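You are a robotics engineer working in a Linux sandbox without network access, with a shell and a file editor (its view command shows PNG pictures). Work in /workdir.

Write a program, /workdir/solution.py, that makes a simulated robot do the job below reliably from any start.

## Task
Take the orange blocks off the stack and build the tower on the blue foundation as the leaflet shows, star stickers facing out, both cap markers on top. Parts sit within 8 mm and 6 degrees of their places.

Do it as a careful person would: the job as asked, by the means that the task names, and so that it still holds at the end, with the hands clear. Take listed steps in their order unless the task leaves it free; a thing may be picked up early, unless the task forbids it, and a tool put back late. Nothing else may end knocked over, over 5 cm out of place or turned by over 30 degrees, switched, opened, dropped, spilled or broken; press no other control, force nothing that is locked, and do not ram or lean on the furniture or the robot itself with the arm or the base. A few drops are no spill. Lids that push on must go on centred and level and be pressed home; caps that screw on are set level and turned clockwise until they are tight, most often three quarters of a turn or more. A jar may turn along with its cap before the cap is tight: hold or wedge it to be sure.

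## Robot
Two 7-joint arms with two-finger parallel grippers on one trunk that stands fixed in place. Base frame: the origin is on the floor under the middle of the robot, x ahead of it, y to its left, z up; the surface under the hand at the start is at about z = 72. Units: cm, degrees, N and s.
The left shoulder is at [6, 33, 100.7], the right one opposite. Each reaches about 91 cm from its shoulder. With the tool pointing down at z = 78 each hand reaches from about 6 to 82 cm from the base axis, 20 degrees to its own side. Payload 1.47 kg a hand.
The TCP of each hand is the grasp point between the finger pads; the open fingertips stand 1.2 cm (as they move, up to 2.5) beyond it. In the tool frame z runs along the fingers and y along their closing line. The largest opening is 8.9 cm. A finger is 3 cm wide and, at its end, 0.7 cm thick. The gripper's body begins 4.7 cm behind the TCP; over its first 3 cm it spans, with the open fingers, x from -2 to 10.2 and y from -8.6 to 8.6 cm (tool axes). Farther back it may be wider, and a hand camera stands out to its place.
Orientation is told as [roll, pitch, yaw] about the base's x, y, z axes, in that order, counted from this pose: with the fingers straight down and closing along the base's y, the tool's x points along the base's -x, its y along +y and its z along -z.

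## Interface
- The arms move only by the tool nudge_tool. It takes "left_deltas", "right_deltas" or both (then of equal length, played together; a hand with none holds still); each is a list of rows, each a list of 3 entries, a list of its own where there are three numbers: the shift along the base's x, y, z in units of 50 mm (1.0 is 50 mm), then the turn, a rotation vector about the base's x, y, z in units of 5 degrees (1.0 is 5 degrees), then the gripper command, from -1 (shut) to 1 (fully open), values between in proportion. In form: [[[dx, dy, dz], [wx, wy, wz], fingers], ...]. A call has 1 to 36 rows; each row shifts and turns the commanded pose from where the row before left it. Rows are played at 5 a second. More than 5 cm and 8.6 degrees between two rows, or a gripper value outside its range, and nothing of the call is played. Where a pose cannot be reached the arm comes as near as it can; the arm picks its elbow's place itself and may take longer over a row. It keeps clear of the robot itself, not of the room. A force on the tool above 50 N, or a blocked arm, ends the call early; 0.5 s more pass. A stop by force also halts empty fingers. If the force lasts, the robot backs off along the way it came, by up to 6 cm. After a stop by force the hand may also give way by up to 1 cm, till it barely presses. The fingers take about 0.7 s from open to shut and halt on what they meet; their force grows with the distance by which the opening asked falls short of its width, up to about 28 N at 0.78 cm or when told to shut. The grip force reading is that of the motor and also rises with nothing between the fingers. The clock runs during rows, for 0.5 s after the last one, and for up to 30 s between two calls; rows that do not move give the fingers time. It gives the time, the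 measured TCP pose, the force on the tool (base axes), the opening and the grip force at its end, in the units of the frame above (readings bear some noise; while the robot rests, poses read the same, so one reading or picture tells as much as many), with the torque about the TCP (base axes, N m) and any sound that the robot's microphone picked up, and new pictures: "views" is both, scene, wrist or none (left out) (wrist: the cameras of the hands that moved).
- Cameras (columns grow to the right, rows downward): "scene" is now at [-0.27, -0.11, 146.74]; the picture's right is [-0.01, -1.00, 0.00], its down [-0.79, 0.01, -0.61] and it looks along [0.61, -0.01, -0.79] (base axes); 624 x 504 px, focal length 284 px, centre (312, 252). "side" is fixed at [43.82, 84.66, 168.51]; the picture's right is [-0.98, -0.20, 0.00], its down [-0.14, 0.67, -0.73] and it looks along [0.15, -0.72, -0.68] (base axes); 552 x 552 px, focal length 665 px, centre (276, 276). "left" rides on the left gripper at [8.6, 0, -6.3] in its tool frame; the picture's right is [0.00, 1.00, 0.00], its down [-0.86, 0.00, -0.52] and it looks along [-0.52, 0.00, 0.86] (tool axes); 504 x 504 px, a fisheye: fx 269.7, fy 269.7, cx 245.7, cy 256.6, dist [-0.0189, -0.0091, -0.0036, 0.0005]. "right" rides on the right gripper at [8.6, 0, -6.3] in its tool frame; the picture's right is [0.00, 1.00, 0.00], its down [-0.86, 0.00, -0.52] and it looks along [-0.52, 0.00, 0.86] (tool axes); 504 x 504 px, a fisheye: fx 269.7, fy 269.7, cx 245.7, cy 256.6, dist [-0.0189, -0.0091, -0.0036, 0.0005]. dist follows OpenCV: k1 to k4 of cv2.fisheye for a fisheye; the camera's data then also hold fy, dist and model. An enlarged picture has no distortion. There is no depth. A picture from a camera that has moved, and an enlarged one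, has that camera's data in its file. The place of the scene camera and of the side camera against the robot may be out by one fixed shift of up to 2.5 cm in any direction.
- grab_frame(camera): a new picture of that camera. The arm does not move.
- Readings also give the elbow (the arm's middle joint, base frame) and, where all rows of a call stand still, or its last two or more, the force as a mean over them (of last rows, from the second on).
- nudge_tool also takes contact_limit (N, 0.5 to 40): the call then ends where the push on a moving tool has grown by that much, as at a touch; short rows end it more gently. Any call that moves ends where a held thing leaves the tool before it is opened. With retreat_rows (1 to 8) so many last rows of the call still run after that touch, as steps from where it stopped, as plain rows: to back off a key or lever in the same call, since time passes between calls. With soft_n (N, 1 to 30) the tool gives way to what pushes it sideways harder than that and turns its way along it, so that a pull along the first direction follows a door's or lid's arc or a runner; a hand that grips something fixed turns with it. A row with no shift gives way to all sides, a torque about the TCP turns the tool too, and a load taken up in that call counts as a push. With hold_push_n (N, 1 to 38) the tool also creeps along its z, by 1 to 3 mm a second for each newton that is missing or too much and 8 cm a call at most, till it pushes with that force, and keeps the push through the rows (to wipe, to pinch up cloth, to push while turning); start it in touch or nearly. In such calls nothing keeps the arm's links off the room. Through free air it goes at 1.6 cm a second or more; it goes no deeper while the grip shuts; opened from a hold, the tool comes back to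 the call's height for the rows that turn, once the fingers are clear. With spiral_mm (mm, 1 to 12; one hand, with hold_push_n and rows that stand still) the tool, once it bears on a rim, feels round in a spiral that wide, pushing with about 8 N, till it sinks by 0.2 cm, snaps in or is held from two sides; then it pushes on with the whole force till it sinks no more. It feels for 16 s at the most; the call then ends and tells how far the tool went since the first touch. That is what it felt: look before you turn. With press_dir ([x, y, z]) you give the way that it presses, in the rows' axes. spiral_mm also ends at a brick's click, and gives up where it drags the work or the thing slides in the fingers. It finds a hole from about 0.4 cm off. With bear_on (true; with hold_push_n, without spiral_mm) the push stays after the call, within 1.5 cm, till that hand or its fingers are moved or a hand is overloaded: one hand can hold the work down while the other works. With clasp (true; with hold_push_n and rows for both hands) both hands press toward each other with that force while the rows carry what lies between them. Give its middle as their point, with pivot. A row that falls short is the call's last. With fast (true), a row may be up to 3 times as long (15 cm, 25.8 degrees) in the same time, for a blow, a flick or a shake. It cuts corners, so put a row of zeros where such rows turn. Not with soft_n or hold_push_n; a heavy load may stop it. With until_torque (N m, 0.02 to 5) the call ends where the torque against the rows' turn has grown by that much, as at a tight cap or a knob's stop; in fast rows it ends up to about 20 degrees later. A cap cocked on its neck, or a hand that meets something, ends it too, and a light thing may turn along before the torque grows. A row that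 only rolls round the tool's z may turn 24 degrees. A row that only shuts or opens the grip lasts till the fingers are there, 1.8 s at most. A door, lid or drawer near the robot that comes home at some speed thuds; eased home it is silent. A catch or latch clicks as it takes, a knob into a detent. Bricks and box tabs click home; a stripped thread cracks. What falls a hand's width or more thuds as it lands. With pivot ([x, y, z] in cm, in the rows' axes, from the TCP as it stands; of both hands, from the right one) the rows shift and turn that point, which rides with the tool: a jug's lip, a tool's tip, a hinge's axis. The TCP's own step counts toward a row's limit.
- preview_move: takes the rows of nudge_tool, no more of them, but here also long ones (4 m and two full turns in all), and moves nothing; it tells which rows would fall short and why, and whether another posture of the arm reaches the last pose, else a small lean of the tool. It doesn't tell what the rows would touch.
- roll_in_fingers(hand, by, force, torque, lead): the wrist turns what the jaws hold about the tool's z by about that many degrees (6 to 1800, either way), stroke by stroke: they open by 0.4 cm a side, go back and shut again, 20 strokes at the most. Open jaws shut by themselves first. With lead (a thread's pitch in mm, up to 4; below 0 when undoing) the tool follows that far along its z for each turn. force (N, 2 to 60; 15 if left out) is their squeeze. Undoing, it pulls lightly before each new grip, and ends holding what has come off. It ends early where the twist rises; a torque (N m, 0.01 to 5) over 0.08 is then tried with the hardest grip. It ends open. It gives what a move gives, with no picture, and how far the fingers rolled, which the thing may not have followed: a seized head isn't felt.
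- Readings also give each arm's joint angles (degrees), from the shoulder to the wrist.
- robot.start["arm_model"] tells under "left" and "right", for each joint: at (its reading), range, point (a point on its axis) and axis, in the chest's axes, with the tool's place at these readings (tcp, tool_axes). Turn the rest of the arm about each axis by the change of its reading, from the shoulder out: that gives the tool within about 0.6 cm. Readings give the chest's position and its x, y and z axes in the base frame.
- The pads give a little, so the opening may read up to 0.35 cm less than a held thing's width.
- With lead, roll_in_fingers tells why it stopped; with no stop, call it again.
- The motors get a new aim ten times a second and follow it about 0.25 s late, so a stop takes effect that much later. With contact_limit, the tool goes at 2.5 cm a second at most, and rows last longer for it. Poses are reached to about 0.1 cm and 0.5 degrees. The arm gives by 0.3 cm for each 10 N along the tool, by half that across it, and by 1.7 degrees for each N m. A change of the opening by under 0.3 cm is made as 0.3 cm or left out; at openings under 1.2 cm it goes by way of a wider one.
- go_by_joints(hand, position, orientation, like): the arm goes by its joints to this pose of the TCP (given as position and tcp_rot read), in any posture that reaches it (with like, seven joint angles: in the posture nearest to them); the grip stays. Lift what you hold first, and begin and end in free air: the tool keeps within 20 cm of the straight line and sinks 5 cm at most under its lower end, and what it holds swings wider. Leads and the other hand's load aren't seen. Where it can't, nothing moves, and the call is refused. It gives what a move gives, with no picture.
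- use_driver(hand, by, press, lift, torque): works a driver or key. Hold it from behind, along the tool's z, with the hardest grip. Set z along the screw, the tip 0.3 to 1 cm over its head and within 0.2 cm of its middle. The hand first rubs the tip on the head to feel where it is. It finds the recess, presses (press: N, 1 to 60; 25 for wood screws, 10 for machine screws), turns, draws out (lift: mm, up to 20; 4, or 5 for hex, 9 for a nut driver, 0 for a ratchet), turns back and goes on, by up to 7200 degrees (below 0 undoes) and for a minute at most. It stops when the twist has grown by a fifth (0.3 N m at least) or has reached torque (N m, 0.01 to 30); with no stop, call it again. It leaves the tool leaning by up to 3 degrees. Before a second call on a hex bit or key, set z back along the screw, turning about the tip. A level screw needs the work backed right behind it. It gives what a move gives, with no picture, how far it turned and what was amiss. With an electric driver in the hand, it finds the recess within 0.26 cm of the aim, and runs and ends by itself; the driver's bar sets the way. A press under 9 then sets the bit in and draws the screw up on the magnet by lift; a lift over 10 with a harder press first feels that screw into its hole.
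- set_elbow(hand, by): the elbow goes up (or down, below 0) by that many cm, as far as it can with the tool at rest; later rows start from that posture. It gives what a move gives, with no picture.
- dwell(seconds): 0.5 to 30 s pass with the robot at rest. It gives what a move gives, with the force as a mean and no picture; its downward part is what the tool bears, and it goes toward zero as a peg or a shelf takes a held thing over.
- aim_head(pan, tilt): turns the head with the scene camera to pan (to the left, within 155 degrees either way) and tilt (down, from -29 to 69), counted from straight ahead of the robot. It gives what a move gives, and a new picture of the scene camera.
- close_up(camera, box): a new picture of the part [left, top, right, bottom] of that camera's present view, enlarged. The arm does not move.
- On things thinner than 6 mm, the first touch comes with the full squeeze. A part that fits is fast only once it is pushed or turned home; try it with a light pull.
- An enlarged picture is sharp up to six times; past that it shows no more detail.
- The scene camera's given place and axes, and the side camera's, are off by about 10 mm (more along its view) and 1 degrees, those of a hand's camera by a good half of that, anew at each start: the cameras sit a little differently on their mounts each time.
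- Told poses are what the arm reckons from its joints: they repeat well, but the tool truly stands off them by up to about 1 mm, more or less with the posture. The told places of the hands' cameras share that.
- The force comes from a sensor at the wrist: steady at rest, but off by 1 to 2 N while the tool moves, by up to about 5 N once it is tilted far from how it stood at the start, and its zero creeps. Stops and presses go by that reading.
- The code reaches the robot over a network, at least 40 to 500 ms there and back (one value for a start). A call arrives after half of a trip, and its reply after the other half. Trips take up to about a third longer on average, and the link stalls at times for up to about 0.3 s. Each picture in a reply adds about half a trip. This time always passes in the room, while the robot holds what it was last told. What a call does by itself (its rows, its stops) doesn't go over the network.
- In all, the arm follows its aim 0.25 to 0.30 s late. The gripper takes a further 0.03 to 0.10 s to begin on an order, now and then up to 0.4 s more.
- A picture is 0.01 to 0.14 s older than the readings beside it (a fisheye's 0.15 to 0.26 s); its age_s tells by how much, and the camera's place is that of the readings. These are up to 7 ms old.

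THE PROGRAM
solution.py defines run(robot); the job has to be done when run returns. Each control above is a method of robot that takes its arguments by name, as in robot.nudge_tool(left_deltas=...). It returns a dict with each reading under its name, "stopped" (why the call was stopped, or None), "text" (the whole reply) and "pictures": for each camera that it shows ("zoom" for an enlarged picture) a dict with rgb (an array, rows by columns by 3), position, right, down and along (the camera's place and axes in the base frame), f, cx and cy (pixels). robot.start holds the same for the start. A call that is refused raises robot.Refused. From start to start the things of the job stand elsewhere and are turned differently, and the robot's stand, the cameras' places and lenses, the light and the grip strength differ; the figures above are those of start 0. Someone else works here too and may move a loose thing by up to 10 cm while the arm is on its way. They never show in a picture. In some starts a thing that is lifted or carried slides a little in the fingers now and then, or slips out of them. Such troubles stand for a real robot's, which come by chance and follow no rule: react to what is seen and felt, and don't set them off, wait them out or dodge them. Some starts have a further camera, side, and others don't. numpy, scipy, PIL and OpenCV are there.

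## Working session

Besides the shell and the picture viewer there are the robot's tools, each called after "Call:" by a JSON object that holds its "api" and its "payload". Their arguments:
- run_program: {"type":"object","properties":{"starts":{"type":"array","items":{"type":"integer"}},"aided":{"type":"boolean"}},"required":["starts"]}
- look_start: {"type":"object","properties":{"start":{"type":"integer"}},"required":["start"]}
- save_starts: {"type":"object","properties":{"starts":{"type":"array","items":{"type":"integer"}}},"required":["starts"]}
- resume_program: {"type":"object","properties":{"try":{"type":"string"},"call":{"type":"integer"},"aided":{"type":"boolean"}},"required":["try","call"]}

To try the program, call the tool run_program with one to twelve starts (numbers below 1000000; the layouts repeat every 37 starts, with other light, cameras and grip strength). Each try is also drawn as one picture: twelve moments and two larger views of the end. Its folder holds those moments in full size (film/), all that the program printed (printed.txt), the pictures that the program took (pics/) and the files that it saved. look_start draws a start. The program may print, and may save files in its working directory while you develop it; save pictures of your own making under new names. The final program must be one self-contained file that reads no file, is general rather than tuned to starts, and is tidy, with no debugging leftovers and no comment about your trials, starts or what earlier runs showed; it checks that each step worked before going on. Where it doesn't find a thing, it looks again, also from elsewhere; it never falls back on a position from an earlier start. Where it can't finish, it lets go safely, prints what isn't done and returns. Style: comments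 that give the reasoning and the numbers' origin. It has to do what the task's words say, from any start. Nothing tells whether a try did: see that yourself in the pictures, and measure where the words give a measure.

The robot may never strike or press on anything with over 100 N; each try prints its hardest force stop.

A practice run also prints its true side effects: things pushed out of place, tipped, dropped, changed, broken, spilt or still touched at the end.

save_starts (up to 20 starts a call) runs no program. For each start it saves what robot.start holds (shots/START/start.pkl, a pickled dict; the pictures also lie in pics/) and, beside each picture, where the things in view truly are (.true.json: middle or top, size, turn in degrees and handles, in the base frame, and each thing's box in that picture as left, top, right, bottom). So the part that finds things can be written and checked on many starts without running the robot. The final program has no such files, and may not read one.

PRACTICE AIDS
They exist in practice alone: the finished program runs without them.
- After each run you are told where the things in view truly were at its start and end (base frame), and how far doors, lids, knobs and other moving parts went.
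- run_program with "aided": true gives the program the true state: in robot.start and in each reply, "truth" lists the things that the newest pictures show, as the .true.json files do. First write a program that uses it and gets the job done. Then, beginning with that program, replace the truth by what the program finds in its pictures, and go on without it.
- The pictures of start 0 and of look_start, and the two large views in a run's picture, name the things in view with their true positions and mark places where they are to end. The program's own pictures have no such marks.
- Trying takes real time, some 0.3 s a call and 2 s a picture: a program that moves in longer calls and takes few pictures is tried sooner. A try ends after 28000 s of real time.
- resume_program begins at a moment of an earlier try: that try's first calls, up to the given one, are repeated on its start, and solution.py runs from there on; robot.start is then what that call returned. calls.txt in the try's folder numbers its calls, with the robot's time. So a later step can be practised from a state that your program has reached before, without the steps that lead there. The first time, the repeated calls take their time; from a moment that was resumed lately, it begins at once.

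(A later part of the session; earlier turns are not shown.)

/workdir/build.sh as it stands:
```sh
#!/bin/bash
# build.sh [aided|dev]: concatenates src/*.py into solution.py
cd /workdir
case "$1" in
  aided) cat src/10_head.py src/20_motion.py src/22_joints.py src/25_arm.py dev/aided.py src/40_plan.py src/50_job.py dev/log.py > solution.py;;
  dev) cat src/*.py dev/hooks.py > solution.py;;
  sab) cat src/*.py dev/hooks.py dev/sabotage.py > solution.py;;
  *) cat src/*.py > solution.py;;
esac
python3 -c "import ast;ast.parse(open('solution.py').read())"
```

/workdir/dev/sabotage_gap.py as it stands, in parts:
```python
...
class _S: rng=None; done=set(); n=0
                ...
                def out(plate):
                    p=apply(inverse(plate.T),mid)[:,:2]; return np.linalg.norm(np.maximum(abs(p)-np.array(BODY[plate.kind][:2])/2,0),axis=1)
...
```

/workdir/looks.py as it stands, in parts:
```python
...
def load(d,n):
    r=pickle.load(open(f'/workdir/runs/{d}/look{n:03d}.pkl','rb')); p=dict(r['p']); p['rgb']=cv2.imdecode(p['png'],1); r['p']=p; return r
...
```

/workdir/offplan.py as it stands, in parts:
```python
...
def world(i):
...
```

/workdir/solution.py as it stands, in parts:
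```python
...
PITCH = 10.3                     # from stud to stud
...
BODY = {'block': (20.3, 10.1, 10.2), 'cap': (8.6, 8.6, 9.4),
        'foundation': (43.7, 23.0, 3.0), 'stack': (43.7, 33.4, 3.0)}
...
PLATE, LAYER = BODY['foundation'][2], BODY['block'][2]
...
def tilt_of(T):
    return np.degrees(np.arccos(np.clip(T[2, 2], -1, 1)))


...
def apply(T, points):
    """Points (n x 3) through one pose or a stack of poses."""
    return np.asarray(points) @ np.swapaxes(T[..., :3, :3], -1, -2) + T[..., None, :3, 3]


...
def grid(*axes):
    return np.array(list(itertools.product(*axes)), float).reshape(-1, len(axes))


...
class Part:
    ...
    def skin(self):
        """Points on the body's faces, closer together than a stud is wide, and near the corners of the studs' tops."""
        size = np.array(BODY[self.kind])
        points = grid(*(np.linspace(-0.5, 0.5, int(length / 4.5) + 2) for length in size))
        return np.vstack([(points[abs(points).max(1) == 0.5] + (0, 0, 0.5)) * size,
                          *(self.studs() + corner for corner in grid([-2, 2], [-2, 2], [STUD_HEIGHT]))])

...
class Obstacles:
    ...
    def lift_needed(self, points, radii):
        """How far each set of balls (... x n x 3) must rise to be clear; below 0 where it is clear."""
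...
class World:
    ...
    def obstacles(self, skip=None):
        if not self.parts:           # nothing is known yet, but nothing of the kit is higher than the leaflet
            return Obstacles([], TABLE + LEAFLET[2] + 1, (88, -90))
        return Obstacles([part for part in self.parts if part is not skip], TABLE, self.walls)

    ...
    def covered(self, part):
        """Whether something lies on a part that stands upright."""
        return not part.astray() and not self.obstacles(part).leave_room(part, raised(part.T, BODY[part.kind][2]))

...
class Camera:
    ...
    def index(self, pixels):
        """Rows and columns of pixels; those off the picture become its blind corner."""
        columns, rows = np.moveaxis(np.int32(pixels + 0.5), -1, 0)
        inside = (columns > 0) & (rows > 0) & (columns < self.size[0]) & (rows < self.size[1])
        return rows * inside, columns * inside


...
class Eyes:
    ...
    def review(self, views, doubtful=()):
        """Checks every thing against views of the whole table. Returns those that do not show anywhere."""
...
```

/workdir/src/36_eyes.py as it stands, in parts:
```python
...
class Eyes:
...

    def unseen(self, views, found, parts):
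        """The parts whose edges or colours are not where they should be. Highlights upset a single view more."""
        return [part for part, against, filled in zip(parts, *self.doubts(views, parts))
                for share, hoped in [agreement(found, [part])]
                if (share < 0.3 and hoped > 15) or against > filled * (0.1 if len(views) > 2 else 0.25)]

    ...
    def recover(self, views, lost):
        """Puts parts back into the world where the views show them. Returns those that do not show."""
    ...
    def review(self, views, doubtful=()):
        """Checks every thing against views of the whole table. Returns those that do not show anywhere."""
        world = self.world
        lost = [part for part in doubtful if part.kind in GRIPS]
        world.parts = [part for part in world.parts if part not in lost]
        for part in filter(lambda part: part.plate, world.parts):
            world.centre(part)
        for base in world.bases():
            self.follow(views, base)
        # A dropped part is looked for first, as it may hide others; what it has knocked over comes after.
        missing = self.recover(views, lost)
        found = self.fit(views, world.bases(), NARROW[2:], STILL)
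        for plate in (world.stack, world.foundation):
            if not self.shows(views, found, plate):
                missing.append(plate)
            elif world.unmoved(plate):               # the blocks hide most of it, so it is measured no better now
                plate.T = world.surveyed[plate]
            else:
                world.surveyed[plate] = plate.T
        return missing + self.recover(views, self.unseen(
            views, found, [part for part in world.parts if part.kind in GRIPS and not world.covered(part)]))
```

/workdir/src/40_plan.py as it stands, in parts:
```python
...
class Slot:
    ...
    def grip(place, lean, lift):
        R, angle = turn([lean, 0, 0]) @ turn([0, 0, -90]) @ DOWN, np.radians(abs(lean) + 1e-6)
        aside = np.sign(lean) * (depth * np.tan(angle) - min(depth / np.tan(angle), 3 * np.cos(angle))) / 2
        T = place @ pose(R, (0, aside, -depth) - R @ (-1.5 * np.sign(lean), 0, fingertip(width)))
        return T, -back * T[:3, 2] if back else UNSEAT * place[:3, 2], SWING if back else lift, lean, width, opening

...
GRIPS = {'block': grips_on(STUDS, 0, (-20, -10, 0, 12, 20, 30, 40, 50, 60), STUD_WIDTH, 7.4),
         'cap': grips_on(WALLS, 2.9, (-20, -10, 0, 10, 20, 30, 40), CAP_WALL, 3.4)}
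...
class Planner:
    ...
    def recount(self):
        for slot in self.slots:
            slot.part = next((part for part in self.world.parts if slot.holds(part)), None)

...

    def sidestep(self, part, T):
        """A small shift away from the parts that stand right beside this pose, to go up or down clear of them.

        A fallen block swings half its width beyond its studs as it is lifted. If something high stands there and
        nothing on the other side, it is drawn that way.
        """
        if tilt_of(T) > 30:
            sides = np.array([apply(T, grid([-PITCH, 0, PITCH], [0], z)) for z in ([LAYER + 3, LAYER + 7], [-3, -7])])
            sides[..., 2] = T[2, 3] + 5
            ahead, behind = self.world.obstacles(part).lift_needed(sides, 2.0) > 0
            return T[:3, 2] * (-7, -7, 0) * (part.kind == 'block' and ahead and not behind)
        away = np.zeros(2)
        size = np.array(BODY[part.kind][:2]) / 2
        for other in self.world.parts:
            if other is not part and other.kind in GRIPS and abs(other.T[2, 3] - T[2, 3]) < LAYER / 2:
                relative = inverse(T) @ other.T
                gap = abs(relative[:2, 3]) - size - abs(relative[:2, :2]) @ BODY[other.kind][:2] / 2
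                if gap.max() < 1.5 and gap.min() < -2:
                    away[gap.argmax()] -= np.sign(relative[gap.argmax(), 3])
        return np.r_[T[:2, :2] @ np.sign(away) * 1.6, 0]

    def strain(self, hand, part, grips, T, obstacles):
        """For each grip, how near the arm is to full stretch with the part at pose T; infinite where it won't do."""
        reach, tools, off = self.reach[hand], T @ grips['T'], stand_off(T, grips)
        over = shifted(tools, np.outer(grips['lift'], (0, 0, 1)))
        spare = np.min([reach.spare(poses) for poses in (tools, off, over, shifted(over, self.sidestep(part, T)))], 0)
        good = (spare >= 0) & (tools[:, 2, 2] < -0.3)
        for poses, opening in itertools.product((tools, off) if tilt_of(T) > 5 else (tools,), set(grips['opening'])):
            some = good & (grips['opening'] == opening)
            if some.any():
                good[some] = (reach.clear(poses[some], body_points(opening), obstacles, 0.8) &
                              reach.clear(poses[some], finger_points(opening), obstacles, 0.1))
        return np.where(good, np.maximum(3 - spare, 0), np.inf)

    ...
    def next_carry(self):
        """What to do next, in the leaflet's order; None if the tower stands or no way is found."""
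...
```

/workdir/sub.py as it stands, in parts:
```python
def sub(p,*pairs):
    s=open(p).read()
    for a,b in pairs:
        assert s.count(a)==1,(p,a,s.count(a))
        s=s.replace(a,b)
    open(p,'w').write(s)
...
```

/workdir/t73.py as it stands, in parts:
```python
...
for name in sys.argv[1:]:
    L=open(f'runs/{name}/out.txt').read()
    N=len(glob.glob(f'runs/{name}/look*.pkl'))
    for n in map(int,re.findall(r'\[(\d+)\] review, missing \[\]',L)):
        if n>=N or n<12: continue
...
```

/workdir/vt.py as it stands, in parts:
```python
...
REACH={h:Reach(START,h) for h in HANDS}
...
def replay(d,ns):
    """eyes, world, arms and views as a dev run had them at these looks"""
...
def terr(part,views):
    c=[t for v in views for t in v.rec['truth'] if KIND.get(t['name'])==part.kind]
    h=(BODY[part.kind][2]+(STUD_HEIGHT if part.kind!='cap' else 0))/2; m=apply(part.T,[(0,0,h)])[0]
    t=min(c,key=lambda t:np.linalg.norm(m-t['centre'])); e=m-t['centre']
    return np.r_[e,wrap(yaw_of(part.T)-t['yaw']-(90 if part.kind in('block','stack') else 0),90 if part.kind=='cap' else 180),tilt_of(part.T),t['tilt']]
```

```bash
cd /workdir && cat src/32_fit.py | sed -n 1,194p; cat /tmp/m/a.txt /tmp/m/b.txt | awk '$10>3'; echo; cat /tmp/m/a.txt /tmp/m/b.txt | awk '$10<=3 && $7>15' | sort -k6,6n | head -25;  echo; cat /tmp/m/a.txt /tmp/m/b.txt | awk '$10<=3' | sort -k8,8nr | head -12
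```

```text
# ---------------------------------------------------------------- fitting the known shapes to pictures

STICKER_END, STICKER_WRAP = 1.2, 1.75    # the sticker stops this short of a block's ends, and laps over its top
STUD_TOP = 4.85
SHADING = 0.3                            # the trust in an edge that shows by its shading alone
EDGE = np.dtype([('point', float, 3), ('along', float, 3), ('faces', float, (2, 3)), ('radius', float),
                 ('colour', int), ('trust', float)])


def box_edges(middle, half, radius, corner, colour, trust):
    """Points 1 cm apart on a box's edges, up to its round corners. Each lies on the axis of the edge's rounding."""
    rows = []
    for axis, signs in itertools.product(range(3), grid([-1, 1], [-1, 1])):
        along, faces = np.eye(3)[axis], np.delete(np.eye(3), axis, 0) * signs[:, None]
        reach = max(half[axis] - corner, 0)
        rows += [(middle + faces.sum(0) * (np.array(half) - radius) + along * s, along, faces, radius, colour, trust)
                 for s in np.linspace(-reach, reach, int(2 * reach) + 2)]
    return np.array(rows, EDGE)


def upper(edges):
    return edges[edges['faces'][:, 1, 2] > 0]


def drawn(edges):
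    """The edges round a box's top as lines on its surface, which show from any side."""
    lines = upper(edges)
    lines['faces'][:, 1] = lines['faces'][:, 0]
    return lines


def edges_of(kind, starred):
    """All edges of a kind of part. The roundings of its edges and corners (cm) are read off enlarged pictures."""
    half, colour = np.array(BODY[kind]) / 2, COLOUR[kind]
    middle = half * (0, 0, 1)
    if kind in ('block', 'cap'):
        edges = box_edges(middle, half, 0.4 if kind == 'block' else 0.6, 0.9, colour, 1.0)
    else:                            # a plate's sides are black, so its colour ends all round its top
        edges = drawn(box_edges(middle, half - (0.08, 0.08, 0), 0.0, 2.0, colour, 1.0))
    if kind == 'cap':                # its mouth shows only as a shadow's edge
        mouth = box_edges(middle, half - (CAP_WALL, CAP_WALL, 0), 0.0, 0.7, OTHER, 1.0)
        edges = np.concatenate([edges, drawn(mouth)])
    if kind in ('block', 'cap'):     # so do the sockets, once a part has fallen over
        socket = np.array([SOCKET, SOCKET, 0]) / 2
        edges = np.concatenate([edges] + [drawn(box_edges(hole, socket, 0.0, 1.0, OTHER, 1.0))
                                          for hole in Part(kind, None).sockets()])
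    if starred:                      # on the sticker's side the orange ends where the sticker laps over the top
        lap = drawn(box_edges(middle, half - (STICKER_END, STICKER_WRAP, 0), 0.0, 0.5, colour, 0.7))
        bare = (edges['faces'][:, :, 1] >= 0).all(1) | (edges['radius'] == 0)
        edges = np.concatenate([edges[bare], lap[lap['faces'][:, 0, 1] < 0]])
    stud = np.array([STUD_TOP, STUD_TOP, STUD_HEIGHT]) / 2
    return np.concatenate([edges] + [upper(box_edges(foot + stud * (0, 0, 1), stud, 0.4, 1.1, colour, 0.7))
                                     for foot in Part(kind, None).studs()])


EDGES = {(kind, starred): edges_of(kind, starred) for kind in BODY for starred in (False, True)}
# An edge point as found in a view: the plane through the camera that touches it, the cm that a pixel spans there,
# the trust in this find, and the trust that a clean find would have had.
MARK = np.dtype([('point', float, 3), ('radius', float), ('normal', float, 3), ('pixel_size', float),
                 ('trust', float), ('hoped', float)])


def outline(view, part, parts):
    """The edges of a part that show in a view: each with its pixel, its outward way there, and what lies behind it."""
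    edges = EDGES[part.kind, part.starred]
    origin = apply(inverse(part.T), [view.T[:3, 3]])[0]
    out = np.cross(edges['along'], edges['point'] - origin)
    out /= np.linalg.norm(out, axis=1, keepdims=True) + 1e-9
    facing = np.einsum('nk,nfk->nf', out, edges['faces'])
    out *= np.sign(facing.sum(1, keepdims=True))
    points = apply(part.T, edges['point'] + out * edges['radius'][:, None])
    pixels = view.project(points)
    height = (origin[2] - edges['point'][:, 2]) * np.where(edges['point'][:, 2] > 0, 1, -1)     # over a line's face
    shown = (facing.prod(1) > 0) & ((edges['radius'] > 0) | (height > 1))
    shown &= view.classes_at(pixels) != BLIND
    edges, points, pixels, out = edges[shown], points[shown], pixels[shown], out[shown] @ part.T[:3, :3].T
    rays = points + 0.35 * out - view.T[:3, 3]                # rays that pass just outside the edges
    distance = np.linalg.norm(rays, axis=1)
    reached, behind = cast(parts, view.T[:3, 3], rays / distance[:, None])
    tangent = view.project(points + 0.05 * edges['along'] @ part.T[:3, :3].T) - pixels
    across = tangent[:, ::-1] * (1, -1) / (np.linalg.norm(tangent, axis=1, keepdims=True) + 1e-9)
    across *= np.sign(np.sum(across * (view.project(points + 0.05 * out) - pixels), 1, keepdims=True))
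    alike = np.where(edges['radius'] > 0, behind == edges['colour'], edges['colour'] == OTHER)
    joint = alike & (edges['faces'][:, 1, 2] < 0)             # the joint between two layers hardly shows
    shown = (reached > distance - 1.0) & ~joint
    return edges[shown], pixels[shown], across[shown], distance[shown], alike[shown]


def measure(view, part, parts, reach):
    """Looks for a part's edges in a view, within reach (cm) of where they should be.

    An edge is the steepest change of colour where the part's colour ends. Before something of the same colour
    only the shading changes, which is trusted less. Each find is a plane through the camera that touches the edge.
    """
    edges, pixels, across, distance, alike = outline(view, part, parts)
    if not len(edges):
        return np.zeros(0, MARK)
    pixel_size = distance / view.camera.focal[0]
    step = np.maximum(reach / pixel_size / 10, 0.7)
    steps = np.arange(-15, 16)
    line = pixels[:, None] + (step[:, None] * steps)[..., None] * across[:, None]
    classes = view.classes_at(line)
    profile = cv2.remap(view.smooth, np.float32(line), None, cv2.INTER_LINEAR)
    slope = np.linalg.norm(np.gradient(profile, axis=1), axis=2)
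    own = classes == edges['colour'][:, None]
    foreign = ~own & (classes != BLIND) & ((classes != PALE) | (edges['colour'][:, None] != ORANGE))
    side = np.array([0, 1, 1, 1, 0, 0, 0, 0, 0, 0, 0]) / 3
    ends = ndimage.correlate1d(1.0 * own, side, 1) * ndimage.correlate1d(1.0 * foreign, side[::-1], 1) > 0.6
    trust = np.where(ends & ~alike[:, None], 1, SHADING)
    peaks = (slope == ndimage.maximum_filter1d(slope, 3, 1)) & (abs(steps) <= 10)
    peaks &= slope > (1 + 2 * view.grain) * np.sqrt(step[:, None])          # well above the picture's grain
    peaks &= ~ndimage.maximum_filter1d(classes == BLIND, 5, 1)
    strength = peaks * np.sqrt(slope) * trust * (1 - 0.005 * steps ** 2)
    best = np.clip(strength.argmax(1), 1, len(steps) - 2)
    before, peak, after = np.take_along_axis(slope, best[:, None] + (-1, 0, 1), 1).T
    offset = step * (steps[best] + np.clip((before - after) / (2 * (before - 2 * peak + after) - 1e-6), -0.5, 0.5))
    found = pixels + offset[:, None] * across
    rays = view.camera.rays(found)
    normal = np.cross(rays, edges['along'] @ part.T[:3, :3].T @ view.T[:3, :3])
    normal *= np.sign(np.sum(normal * (view.camera.rays(found + across) - rays), 1, keepdims=True))
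    marks = np.zeros(len(edges), MARK)
    marks['point'], marks['radius'], marks['pixel_size'] = edges['point'], edges['radius'], pixel_size
    marks['normal'] = normal / (np.linalg.norm(normal, axis=1, keepdims=True) + 1e-9)
    marks['hoped'] = edges['trust'] * np.where(alike, SHADING, 1)
    marks['trust'] = edges['trust'] * (trust * peaks)[np.arange(len(best)), best]
    return marks


def misses(view, part, marks):
    """By how much (cm) the part stands out beyond each found edge, and the edge's point and normal in the room."""
    points, normals = apply(part.T, marks['point']), marks['normal'] @ view.T[:3, :3].T
    return np.sum((points - view.T[:3, 3]) * normals, 1) + marks['radius'], points, normals


class Freedom:
    """Leave for some parts or views to move, by about these cm and degrees along and about the axes of a frame.

    Without a frame each moves in its own, as all views of one camera do when it sits off on its mount.
    """

    def __init__(self, things, spread, frame=None):
        self.things, self.spread, self.frame = things, np.array(spread, float), frame
        self.amount = np.zeros(6)    # in units of the spread

    def motion(self):
        change = self.amount * self.spread
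        return pose(turn(change[3:]), change[:3])

    def effect(self, thing):
        """The shift and turn about the room's origin that one unit of each amount gives the thing."""
        frame = thing.T if self.frame is None else self.frame
        axes = frame[:3, :3]
        effect = np.block([[axes, np.cross(frame[:3, 3], axes.T).T], [np.zeros((3, 3)), axes]])
        return effect * self.spread * np.repeat([1, np.pi / 180], 3)


def adjust(pairs, parts, freedoms, reaches):
    """Uses the freedoms to lay the fitted parts' edges on those in the views, looking less far round each time."""
    first = {thing: thing.T for freedom in freedoms for thing in freedom.things}
    for reach in reaches:
        found = [(view, part, measure(view, part, parts, reach)) for view, part in pairs]
        for _ in range(3):
            effects = {thing: np.hstack([freedom.effect(thing) if thing in freedom.things else np.zeros((6, 6))
                                         for freedom in freedoms]) for thing in {*itertools.chain(*pairs)}}
            matrix, pull = np.eye(6 * len(freedoms)), -np.concatenate([freedom.amount for freedom in freedoms])
            for view, part, marks in found:
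                miss, points, normals = misses(view, part, marks)
                # Neighbouring finds err together, so each counts as if it were good to a pixel and a millimetre only.
                noise = marks['pixel_size'] + 0.1
                weight = (marks['trust'] / noise) ** 2 / (1 + (miss / (marks['pixel_size'] + reach / 5)) ** 2) ** 2
                slopes, effect = np.c_[normals, np.cross(points, normals)], effects[part] - effects[view]
                matrix += effect.T @ (slopes.T * weight @ slopes) @ effect
                pull -= effect.T @ (slopes.T @ (weight * miss))
            for freedom, change in zip(freedoms, np.linalg.solve(matrix, pull).reshape(-1, 6)):
                freedom.amount += change
            for thing, T in first.items():
                for freedom in freedoms:
                    if thing in freedom.things:
                        frame = T if freedom.frame is None else freedom.frame
                        T = frame @ freedom.motion() @ inverse(frame) @ T
                thing.T = T
    return found


def agreement(found, parts):
    """The share of these parts' edges that were found where they now lie, and how much edge was looked for."""
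    got = hoped = 0.0
    for view, part, marks in found:
        if part in parts:
            got += marks['trust'] @ (abs(misses(view, part, marks)[0]) < 0.12 + marks['pixel_size'])
            hoped += marks['hoped'].sum()
    return got / (hoped + 1e-9), hoped
029_start468 160 block foundation 0 0.41 201 0.005 59125 10.7
029_start468 182 block foundation 1 0.26 138 0.099 25690 10.7
029_start468 194 block foundation 1 0.35 164 0.053 31293 10.7
029_start468 212 block foundation 1 0.28 138 0.100 25940 10.7

029_start469 34 block stack 1 0.11 32 -0.000 478 0.5
029_start464 34 block stack 1 0.34 16 -0.000 332 0.2
029_start464 150 block foundation 1 0.36 135 0.174 3132 0.4
029_start464 150 block foundation 1 0.37 241 0.154 4383 0.3
029_start464 150 block foundation 1 0.39 136 0.118 3258 0.2
029_start464 172 block foundation 1 0.40 87 0.027 1754 0.2
029_start464 172 block foundation 1 0.40 87 0.030 1836 0.4
029_start464 116 block foundation 1 0.42 178 0.033 19126 0.3
029_start464 172 block foundation 1 0.46 168 0.091 2614 0.3
029_start468 182 block foundation 1 0.47 70 0.076 1248 0.2
029_start468 194 block foundation 1 0.47 117 0.072 1616 0.2
029_start464 116 block foundation 1 0.50 183 0.014 19632 0.2
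029_start468 130 block foundation 1 0.50 120 0.052 1688 0.2
029_start468 182 block foundation 1 0.50 69 0.026 1363 0.2
029_start460 168 block foundation 1 0.51 142 0.028 4799 0.4
029_start464 116 block foundation 1 0.51 313 0.037 17043 0.2
029_start460 150 block foundation 1 0.52 255 0.085 5395 0.1
029_start462 168 block foundation 1 0.52 272 0.001 7980 0.2
029_start466 28 block stack 1 0.52 30 -0.000 226 0.2
029_start468 142 block foundation 1 0.53 72 0.066 1224 0.1
029_start468 160 block foundation 1 0.53 118 0.088 1598 0.2
029_start460 96 block foundation 1 0.54 140 0.033 4778 0.3
029_start468 142 block foundation 1 0.54 69 0.040 1436 0.2
029_start466 134 block foundation 1 0.55 65 0.005 597 0.1
029_start466 28 block stack 1 0.55 87 0.028 16081 0.1

029_start464 150 block foundation 1 0.36 135 0.174 3132 0.4
029_start464 150 block foundation 1 0.37 241 0.154 4383 0.3
029_start464 150 block foundation 1 0.39 136 0.118 3258 0.2
029_start464 172 block foundation 1 0.46 168 0.091 2614 0.3
029_start468 160 block foundation 1 0.53 118 0.088 1598 0.2
029_start460 150 block foundation 1 0.52 255 0.085 5395 0.1
029_start460 168 block foundation 1 0.66 78 0.082 2457 0.3
029_start468 194 block foundation 1 0.68 230 0.079 3266 0.4
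029_start468 182 block foundation 1 0.47 70 0.076 1248 0.2
029_start468 212 block foundation 1 0.55 70 0.074 1298 0.2
029_start468 194 block foundation 1 0.47 117 0.072 1616 0.2
029_start460 128 block foundation 1 0.58 338 0.067 6858 0.2
```

```bash
cd /workdir && sleep 45; wc -l /tmp/m/a.txt /tmp/m/b.txt; echo uncovered; cat /tmp/m/a.txt /tmp/m/b.txt | awk '$10<=3 && $5==0' | sort -k6,6n | head -14; echo; cat /tmp/m/a.txt /tmp/m/b.txt | awk '$10<=3 && $5==0' | wc -l;  cat /tmp/m/a.txt /tmp/m/b.txt | awk '$10<=3 && $5==0' | sort -k8,8nr | head -5
```

```text
  720 /tmp/m/a.txt
  756 /tmp/m/b.txt
 1476 total
uncovered
029_start463 218 cap None 0 0.58 155 -0.000 5541 0.8
029_start462 84 block stack 0 0.61 416 -0.000 31316 0.1
029_start463 46 block stack 0 0.61 178 -0.000 26001 0.1
029_start463 80 block stack 0 0.62 225 -0.000 35308 0.2
029_start464 44 block foundation 0 0.62 572 0.015 40225 0.2
029_start463 46 block foundation 0 0.63 570 0.001 39889 0.1
029_start469 84 block stack 0 0.63 223 -0.000 29771 0.2
029_start470 52 block foundation 0 0.63 633 0.001 45511 0.2
029_start460 56 block foundation 0 0.64 553 0.008 38563 0.1
029_start464 82 block foundation 0 0.64 320 0.009 32791 0.3
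029_start464 82 block stack 0 0.64 199 0.011 24070 0.4
029_start469 180 cap None 0 0.65 352 0.010 10402 0.1
029_start460 56 block foundation 0 0.67 300 0.000 30350 0.4
029_start462 118 block stack 0 0.67 485 -0.000 31287 0.1

905
029_start464 34 block None 0 0.84 276 0.048 62268 0.1
029_start463 256 cap None 0 0.71 199 0.034 8708 0.7
029_start464 82 cap None 0 0.76 500 0.026 15682 0.0
029_start468 74 block foundation 0 0.80 307 0.026 35622 0.3
029_start464 150 cap None 0 0.75 499 0.025 15542 0.0
```

```bash
cd /workdir && cat > /tmp/e3.py <<'EOF'
import sys; sys.path.insert(0,'/workdir')
from sub import sub
sub('src/40_plan.py',
("""        A fallen block swings half its width beyond its studs as it is lifted. If something high stands there and
        nothing on the other side, it is drawn that way.
        \"\"\"
        if tilt_of(T) > 30:
            sides = np.array([apply(T, grid([-PITCH, 0, PITCH], [0], z)) for z in ([LAYER + 3, LAYER + 7], [-3, -7])])
            sides[..., 2] = T[2, 3] + 5
            ahead, behind = self.world.obstacles(part).lift_needed(sides, 2.0) > 0
            return T[:3, 2] * (-7, -7, 0) * (part.kind == 'block' and ahead and not behind)
        away = np.zeros(2)
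        size = np.array(BODY[part.kind][:2]) / 2
        for other in self.world.parts:
""","""        A leaning block would drag up what it leans on, and a fallen one swings half its width beyond its studs as
        it is lifted. If something high stands on that side and nothing on the other, it is drawn back.
        \"\"\"
        if part.kind == 'block' and tilt_of(T) > 15:
            sides = np.array([apply(T, grid([-PITCH, 0, PITCH], [0], z)) for z in ([LAYER + 3, LAYER + 7], [-3, -7])])
            sides[..., 2] = T[2, 3] + 5
            ahead, behind = self.world.obstacles(part).lift_needed(sides, 2.0) > 0
            if ahead and not behind:
                return T[:3, 2] * (-7, -7, 0)
        away = np.zeros(2)
        size = np.array(BODY[part.kind][:2]) / 2
        for other in self.world.parts if tilt_of(T) < 30 else ():
"""))
sub('src/36_eyes.py',
("""    def unseen(self, views, found, parts):
""","""    def unseen(self, views, found, parts, least=0.3):
"""),
("(share < 0.3 and hoped > 15)","(share < least and hoped > 15)"),
("""        return missing + self.recover(views, self.unseen(
            views, found, [part for part in world.parts if part.kind in GRIPS and not world.covered(part)]))
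""","""        # Where a block has been knocked off the tower, its neighbours still show up to half of its edges.
        exposed = [part for part in world.parts if part.kind in GRIPS and not world.covered(part)]
        return missing + self.recover(views, self.unseen(views, found, exposed, 0.5))
"""))
EOF
python3 /tmp/e3.py; ./build.sh; awk 'length>120' solution.py; cat > t74.py <<'EOF'
"""leaning blocks: old and new sidestep, and the plan"""
from vt import *
import re
old={}; exec(''.join(open(f).read() for f in sorted(glob.glob('v/src_ctx12a/*.py'))),old)
for d in sorted(glob.glob('runs/02[3-9]_start*')):
    name=d[5:]
    try: L=open(d+'/out.txt').read()
    except Exception: continue
    N=len(glob.glob(d+'/look*.pkl'))
    for n in map(int,re.findall(r'\[(\d+)\] review, missing \[\]',L)):
        if n>=N: continue
        r=load(name,n+1)
        if not any(k=='block' and 15<tilt_of(T)<30 for k,T,s in r['parts']): continue
        E,w,_=replay(name,[n+1]); P=Planner(w,REACH); P.recount()
        for p in w.parts:
            if p.kind=='block' and 15<tilt_of(p.T)<30 and p.T[1,3]<100:
                a=old['Planner'].sidestep(P,p,p.T); b=P.sidestep(p,p.T); c=None
                if abs(a-b).max()>.01:
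                    c=P.next_carry(); c=c and (c.hand,c.part is p,int(c.grip['lean']),c.spot and c.spot.slot and c.spot.slot.name)
                print(name,n,p.T[:3,3],round(tilt_of(p.T)),a,b,c,flush=True)
EOF
OMP_NUM_THREADS=1 timeout 500 python3 t74.py
```

```text
023_start423 76 [68.45 -7.67 76.63] 18 [ 1.63 -1.49  0.  ] [ 1.63 -1.49  0.  ] None
024_start435 140 [52.   23.57 76.67] 19 [-1.6   0.01  0.  ] [-1.6   0.01  0.  ] None
024_start436 22 [69.91 31.97 86.88] 18 [ 1.84 -1.21  0.  ] [ 1.84 -1.21  0.  ] None
024_start437 102 [70.02 43.2  76.55] 19 [1.6  0.02 0.  ] [1.6  0.02 0.  ] None
024_start442 34 [69.65 32.75 87.64] 28 [-0.06 -1.41  0.  ] [-0.06 -1.41  0.  ] None
024_start443 68 [65.46 23.93 86.79] 18 [0. 0. 0.] [0. 0. 0.] None
025_start438 30 [46.87 27.52 76.59] 19 [-1.57 -0.32  0.  ] [-1.57 -0.32  0.  ] None
026_start448 78 [59.88 -0.66 73.82] 21 [0.33 1.46 0.  ] [0.33 1.46 0.  ] None
029_start459 198 [43.53 29.62 78.56] 30 [0. 0. 0.] [0. 0. 0.] None
029_start461 84 [76.53 45.92 86.77] 18 [0. 0. 0.] [0. 0. 0.] None
029_start463 46 [43.69 27.79 88.51] 22 [-1.48 -0.17  0.  ] [-1.48 -0.17  0.  ] None
029_start466 52 [42.15 39.23 87.75] 30 [0. 0. 0.] [0. 0. 0.] None
029_start468 142 [47.34  8.16 75.29] 27 [-1.45 -0.65  0.  ] [-1.45 -0.65  0.  ] None
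029_start469 180 [42.31 12.84 75.21] 17 [0. 0. 0.] [0. 0. 0.] None
```

```bash
cd /workdir && cat > /tmp/e4.py <<'EOF'
import sys; sys.path.insert(0,'/workdir')
from sub import sub
sub('src/40_plan.py',
("""            sides = np.array([apply(T, grid([-PITCH, 0, PITCH], [0], z)) for z in ([LAYER + 3, LAYER + 7], [-3, -7])])
            sides[..., 2] = T[2, 3] + 5
            ahead, behind = self.world.obstacles(part).lift_needed(sides, 2.0) > 0
            if ahead and not behind:
                return T[:3, 2] * (-7, -7, 0)
""","""            back, shadow = T[:3, 2] * (-7, -7, 0), apply(T, part.skin()) * (1, 1, 0) + (0, 0, T[2, 3] + 5)
            ahead, behind = self.world.obstacles(part).lift_needed(np.array([shadow - back, shadow + back]), 1.5) > 0
            if ahead and not behind:
                return back
"""))
EOF
python3 /tmp/e4.py; ./build.sh; awk 'length>120' solution.py; sed -i 's/15<tilt_of(T)<30/15<tilt_of(T)<165/; s/15<tilt_of(p.T)<30/15<tilt_of(p.T)<165/; s/^                print(name/                if abs(a-b).max()>.01: print(name/' t74.py; OMP_NUM_THREADS=1 timeout 550 python3 t74.py
```

```text
024_start443 34 [ 37.24 -19.65  77.11] 90 [-0.  0. -0.] [-0.09  7.   -0.  ] ('right', True, -60, None)
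026_start444 142 [76.62 10.69 84.08] 49 [-0.43  5.26  0.  ] [0. 0. 0.] None
026_start452 130 [71.59 -6.13 85.35] 48 [-0.  0.  0.] [-1.43  4.97  0.  ] None
029_start462 130 [48.51 41.49 79.35] 60 [-0.42  6.05  0.  ] [0. 0. 0.] ('left', True, 45, None)
029_start469 124 [71.14 36.69 78.39] 42 [-0.  0.  0.] [-0.53  4.63  0.  ] ('left', True, 0, None)
```

```bash
cd /workdir && python3 - <<'EOF'
import re
new=open('src/40_plan.py').read(); old=open('v/src_ctx12a/40_plan.py').read()
f=lambda s:s[s.index('    def sidestep'):s.index('    def strain')]
open('src/40_plan.py','w').write(new.replace(f(new),f(old)))
EOF
./build.sh; diff <(cat v/src_ctx12a/*.py) solution.py; cat > t75.py <<'EOF'
from vt import *
name,n=sys.argv[1].split(':'); n=int(n)
E,w,views=replay(name,range(n-9,n+1)); t=time.time()
print([p.kind for p in E.review(views)],time.time()-t)
for p in w.parts: print(p.kind,p.T[:3,3],round(tilt_of(p.T)),p.plate and p.plate.kind,terr(p,views)[:3] if p.kind in GRIPS else '')
EOF
OMP_NUM_THREADS=1 python3 t75.py 029_start468:160
```

```text
358a359
> EMPTY_ROOM = (1.0, 3.0)          # room round an empty hand, and how much higher it goes where it can reach
463a465,468
>     def way_down(self, goal, opening, obstacles):
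>         """The plainest free path of an empty hand from its perch to a pose, or None."""
>         return next(self.routes(self.perch(goal, obstacles), goal, hand_points(opening), obstacles, *EMPTY_ROOM), None)
> 
1209c1214
<     def unseen(self, views, found, parts):
---
>     def unseen(self, views, found, parts, least=0.3):
1213c1218
<                 if (share < 0.3 and hoped > 15) or against > filled * (0.1 if len(views) > 2 else 0.25)]
---
>                 if (share < least and hoped > 15) or against > filled * (0.1 if len(views) > 2 else 0.25)]
1280c1285
<         swings = [tips @ pose(turn([0, angle, 0])) @ inverse(tips) @ part.T for angle in (12, -12, 24, -24, 36, -36)]
---
>         swings = [tips @ pose(turn([0, angle, 0])) @ inverse(tips) @ part.T for angle in range(-72, 73, 12) if angle]
1378,1379c1383,1385
<         return missing + self.recover(views, self.unseen(
<             views, found, [part for part in world.parts if part.kind in GRIPS and not world.covered(part)]))
---
>         # Where a block has been knocked off the tower, its neighbours still show up to half of its edges.
>         exposed = [part for part in world.parts if part.kind in GRIPS and not world.covered(part)]
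>         return missing + self.recover(views, self.unseen(views, found, exposed, 0.5))
1417d1422
< EMPTY_ROOM = (1.0, 3.0)          # room round an empty hand, and how much higher it goes where it can reach
1431,1432c1436,1437
<     Each grip comes twice: as the part is taken, and as it is set down. By then a block that was taken lying has
<     swung into line about that corner, but for some 10 degrees that the pads' friction holds.
---
>     Each grip comes twice: as the part is taken, and as it is set down. By then a block that was taken lying will
>     have swung about that corner to within 10 degrees, unless the pads' friction holds it, which a look then shows.
1520c1525
<         # Each part's carries since it was last set down exactly; another grip or the other hand is then preferred.
---
>         # Each part's carries since it was last set down upright; another grip or the other hand is then preferred.
1705,1707c1710,1712
<             reach, off = self.reach[shove.hand], stand_off(part.T, shove.grip)
<             for way in itertools.islice(
<                     reach.routes(reach.perch(off, obstacles), off, hand_points(0), obstacles, *EMPTY_ROOM), 1):
---
>             reach = self.reach[shove.hand]
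>             way = reach.way_down(stand_off(part.T, shove.grip), 0, obstacles)
>             if way is not None:
1899a1905
>         reach, obstacles = arm.reach, self.world.obstacles()
1901,1902c1907,1908
<         good = (arm.reach.spare(poses) > 0) & arm.reach.clear(poses, body_points(OPEN), self.world.obstacles(), 1.0)
<         return poses[good.argmax()] if good.any() else T
---
>         good = (reach.spare(poses) > 0) & reach.clear(poses, body_points(OPEN), obstacles, 1.0)
>         return next((P for P in poses[good] if reach.way_down(P, arm.opening, obstacles) is not None), T)
1962c1968
<         if carry.rough:              # only from so near can a cap's mouth be told surely from its socket
---
>         if carry.rough and part.kind == 'cap':       # only from so near can its mouth be told surely from its socket
2009a2016,2017
>             if arm.swung and not near(inverse(arm.held), carry.hold['T'], 5, 15):
>                 carry.hold['T'], still = inverse(arm.held), False         # the hand must lean more than was planned
2020c2028
<                 raise Trouble(f'the {spot.plate.kind} has been moved out of reach')
---
>                 raise Trouble(f'the place for the {part.kind} is now out of reach')
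2084a2093
>         self.planner.tried[part].append(carry)
2092a2102,2103
>                 if not part.astray():
>                     self.planner.tried[part].clear()
2098d2108
<         self.planner.tried[part] = self.planner.tried[part] + [carry] if doubtful else []
[] 50.85414910316467
stack [56.68 26.98 72.  ] 0 None 
block [ 61.13 -31.9   85.2 ] 0 foundation [-0.17  0.1   0.05]
block [ 51.2  -28.87  85.2 ] 0 foundation [-0.2   0.13  0.05]
block [ 67.53 -12.32  85.2 ] 0 foundation [-0.37  0.18  0.05]
block [64.24 -5.83 75.  ] 0 foundation [-0.26  0.07  0.05]
block [ 57.84 -25.41  75.  ] 0 foundation [-0.16  0.09  0.05]
block [ 61.04 -15.62  75.  ] 0 foundation [-0.26 -0.02  0.05]
foundation [ 59.44 -20.51  72.  ] 0 None 
cap [ 70.85 -54.13  72.  ] 0 None [-0.25  0.17  0.  ]
cap [ 50.65 -59.61  72.  ] 0 None [-0.15  0.09  0.  ]
leaflet [ 89.72 -62.8   72.  ] 0 None 
block [ 54.64 -35.2   75.  ] 0 foundation [-0.36  0.1   0.05]
block [ 64.28 -22.07  95.4 ] 0 foundation [-0.22  0.03  0.05]
block [65.25 10.62 75.32] 31 None [-0.14  0.2   0.09]
block [57.64 -9.41 85.2 ] 0 foundation [-10.26   3.09   0.05]
```

```bash
cd /workdir && cat src/30_view.py; OMP_NUM_THREADS=1 python3 mock0.py 12 15 25
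```

```text
# ---------------------------------------------------------------- pictures

# What a pixel shows. PALE is a dull orange, as under a highlight; BLIND is the robot itself or the lens's rim.
OTHER, ORANGE, BLUE, PURPLE, RED, DARK, PALE, BLIND = range(8)
COLOUR = {'block': ORANGE, 'cap': PURPLE, 'foundation': BLUE, 'stack': RED, 'leaflet': OTHER}


def classify(rgb):
    """The colour class of each pixel. Wood has the blocks' hue but at most two thirds of their saturation."""
    hue, saturation, value = cv2.split(cv2.cvtColor(cv2.blur(rgb, (3, 3)), cv2.COLOR_RGB2HSV))
    vivid = saturation > 0.93 - (value - 40) * 0.0018        # dark pixels need more: wood too is richer in the shade
    return np.select([(hue > 195) & (hue < 242) & (saturation > 0.35) & (value > 24),
                      (hue >= 240) & (hue < 348) & (saturation * value > 7.5) & (value > 16),     # pale in a glare
                      value < 32,
                      (hue > 17) & (hue < 45) & vivid,
                      ((hue <= 17) | (hue > 345)) & (saturation > 0.45),
                      (hue > 17) & (hue < 28) & (saturation > 0.3) & (value > 150)],
                     [BLUE, PURPLE, DARK, ORANGE, RED, PALE], OTHER).astype(np.uint8)


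def hand_boxes(gap):
    """Boxes round the fingers, their links, the gripper's body and the wrist, in the tool frame."""
    spans = [((-2.4, 2.4), (-5.4, 5.4), (-12, -4.3)), ((-5.5, 10.5), (-5, 5), (-30, -9))]
    for side in (-1, 1):
        spans += [((-1.8, 1.8), side * (gap / 2 + np.array([-0.2, 1.6])), (-3.5, fingertip(gap) + 0.3)),
                  ((-1.8, 1.8), side * (gap / 2 + np.array([-0.6, 3.4])), (-7, -2.0))]
    spans = np.array(spans)
    return spans.mean(2), abs(np.diff(spans)[..., 0]) / 2


def enter(T, boxes, origin, rays):
    """How far each ray goes till it enters one of the boxes (middles, half sizes) at pose T; infinite if it misses."""
    middles, halves = boxes
    origin, rays = (origin - T[:3, 3]) @ T[:3, :3], np.float32(rays @ T[:3, :3])
    line, size = middles[0] - origin, np.linalg.norm(abs(middles - middles[0]) + halves, axis=1).max()
    toward = np.maximum(rays @ line, 0) ** 2 > line @ line - size ** 2
    aimed = rays[toward, None] + np.float32(1e-9)
    middle, half = np.float32(middles - origin) / aimed, np.float32(halves) / abs(aimed)
    near, far = (middle - half).max(2), (middle + half).min(2)
    distance = np.full(len(rays), np.inf)
    distance[toward] = np.where((near < far) & (near > 0), near, np.inf).min(1)
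    return distance


def cast(parts, origin, rays):
    """How far each ray goes till it meets one of the parts, and that part's colour."""
    distances = np.array([np.full(len(rays), np.inf)] + [enter(part.T, part.boxes(), origin, rays) for part in parts])
    return distances.min(0), np.array([OTHER] + [COLOUR[part.kind] for part in parts])[distances.argmin(0)]


class Camera:
    """A hand's fisheye camera: its lens, and how it sits on its mount."""

    def __init__(self, picture):
        self.focal, self.centre = np.float32([picture['f'], picture['fy']]), np.float32([picture['cx'], picture['cy']])
        self.angles = np.linspace(0, 1.4, 200)                # radians off the axis ...
        self.radii = self.angles * np.polyval([*picture['dist'][::-1], 1], self.angles ** 2)    # ... and in the picture
        self.size = picture['rgb'].shape[1::-1]
        # Maps of a whole picture are worked out for every other row and column only.
        self.coarse = self.rays(grid(*(np.arange(0.5, n, 2) for n in self.size[::-1]))[:, ::-1])
        self.mount = np.eye(4)       # from the told place to the true one

    def rays(self, pixels):
        flat = (pixels - self.centre) / self.focal
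        radius = np.linalg.norm(flat, axis=-1, keepdims=True) + 1e-9
        angle = np.interp(radius, self.radii, self.angles)
        return np.concatenate([flat / radius * np.sin(angle), np.cos(angle)], -1)

    def pixels(self, points):
        aside = np.hypot(points[..., 0], points[..., 1]) + 1e-9
        radius = np.interp(np.arctan2(aside, points[..., 2]), self.angles, self.radii)
        return points[..., :2] * (radius / aside)[..., None] * self.focal + self.centre

    def filled(self, values):
        """A map of the whole picture from values for the coarse rays."""
        return cv2.resize(np.float32(values).reshape(self.size[1] // 2, -1), self.size, interpolation=cv2.INTER_NEAREST)

    def index(self, pixels):
        """Rows and columns of pixels; those off the picture become its blind corner."""
        columns, rows = np.moveaxis(np.int32(pixels + 0.5), -1, 0)
        inside = (columns > 0) & (rows > 0) & (columns < self.size[0]) & (rows < self.size[1])
        return rows * inside, columns * inside


class View:
    """One picture of a hand camera, with the camera's pose (x right, y down, z along its view)."""
    FIELD = np.radians(62)           # the lens's black rim begins this far off its axis

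    def __init__(self, picture, camera, arm, other):
        self.camera = camera
        self.slack = 0.06            # the cm and degrees by which an arm may stand off its told pose
        axes = Rotation.from_matrix(np.transpose([picture[axis] for axis in ('right', 'down', 'along')]))
        self.T = pose(axes.as_matrix(), picture['position']) @ camera.mount
        self.rgb = np.float32(picture['rgb'])
        self.smooth = cv2.GaussianBlur(self.rgb, (0, 0), 0.9)
        self.grain = np.median(np.linalg.norm(np.diff(self.smooth, axis=0), axis=2))      # the slope on a plain surface
        self.classes = classify(self.rgb)
        links, radii = other.reach.joints.balls(other.angles)
        hidden = camera.coarse[:, 2] < np.cos(self.FIELD)
        for T, boxes in ((arm.T, hand_boxes(arm.gap)), (other.T, hand_boxes(other.gap)),
                         (np.eye(4), (links, np.outer(radii, [0.8] * 3)))):
            hidden |= np.isfinite(enter(T, boxes, self.T[:3, 3], camera.coarse @ self.T[:3, :3].T))
        self.classes[camera.filled(hidden) > 0] = BLIND

    def project(self, points):
        return self.camera.pixels((points - self.T[:3, 3]) @ self.T[:3, :3])

    def classes_at(self, pixels):
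        return self.classes[self.camera.index(pixels)]

    def render(self, parts):
        """Maps of the distance and the colour of the part that each pixel should show."""
        return map(self.camera.filled, cast(parts, self.T[:3, 3], self.camera.coarse @ self.T[:3, :3].T))
12 ['The tower stands as the leaflet shows.'] t 603 calls 228 looks 138
15 ['The tower stands as the leaflet shows.'] t 631 calls 246 looks 144
25 ['The tower stands as the leaflet shows.'] t 626 calls 239 looks 138
```

```bash
cd /workdir && ./build.sh && cp -r src v/src_ctx12b && cp solution.py v/solution_12b.py && grep -c -E "truth|sabot|pickle|open\(" solution.py
cat > verdict.py <<'EOF'
"""verdict.py FILE: checks the 'truly, at the end' lines pasted into FILE"""
import re,sys,numpy as np
P=10.3
def wrap(a,p): return (a+p/2)%p-p/2
for line in open(sys.argv[1]):
    if 'middle' not in line: continue
    T=[(n.strip(),np.array(eval(m)),float(y)) for n,m,y in re.findall(r'([a-z ]+) middle (\[.*?\]), turned (-?[\d.]+)',line)]
    _,F,fy=next(t for t in T if t[0].startswith('foundation')); a=np.radians(fy); X=np.array([np.cos(a),np.sin(a),0]); Y=np.array([-np.sin(a),np.cos(a),0])
    S=[('practice block',x,0,81.3,0) for x in(-1.5,-.5,.5,1.5)]+[('practice block',x,y,91.5,90) for x in(-1,1) for y in(-.5,.5)]+[('starred practice block',0,y,101.7,90*np.sign(y)) for y in(-.5,.5)]+[('cap marker',-.5,.5,110.2,0),('cap marker',.5,-.5,110.2,0)]
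    D=[];A=[]
    for n,x,y,z,yaw in S:
        p=F+P*(x*X+y*Y); p[2]=z; t=min((t for t in T if t[0]==n),key=lambda t:np.linalg.norm(t[1]-p))
        D.append(np.linalg.norm(t[1]-p)); A.append(abs(wrap(t[2]-fy-yaw,360 if n[0]=='s' else 180 if n[0]=='p' else 90)))
    print(line[:4],'worst %.1f mm %.0f deg'%(10*max(D),max(A)),'OK' if max(D)<.8 and max(A)<6 else 'FAIL')
EOF
```

```text
0
```

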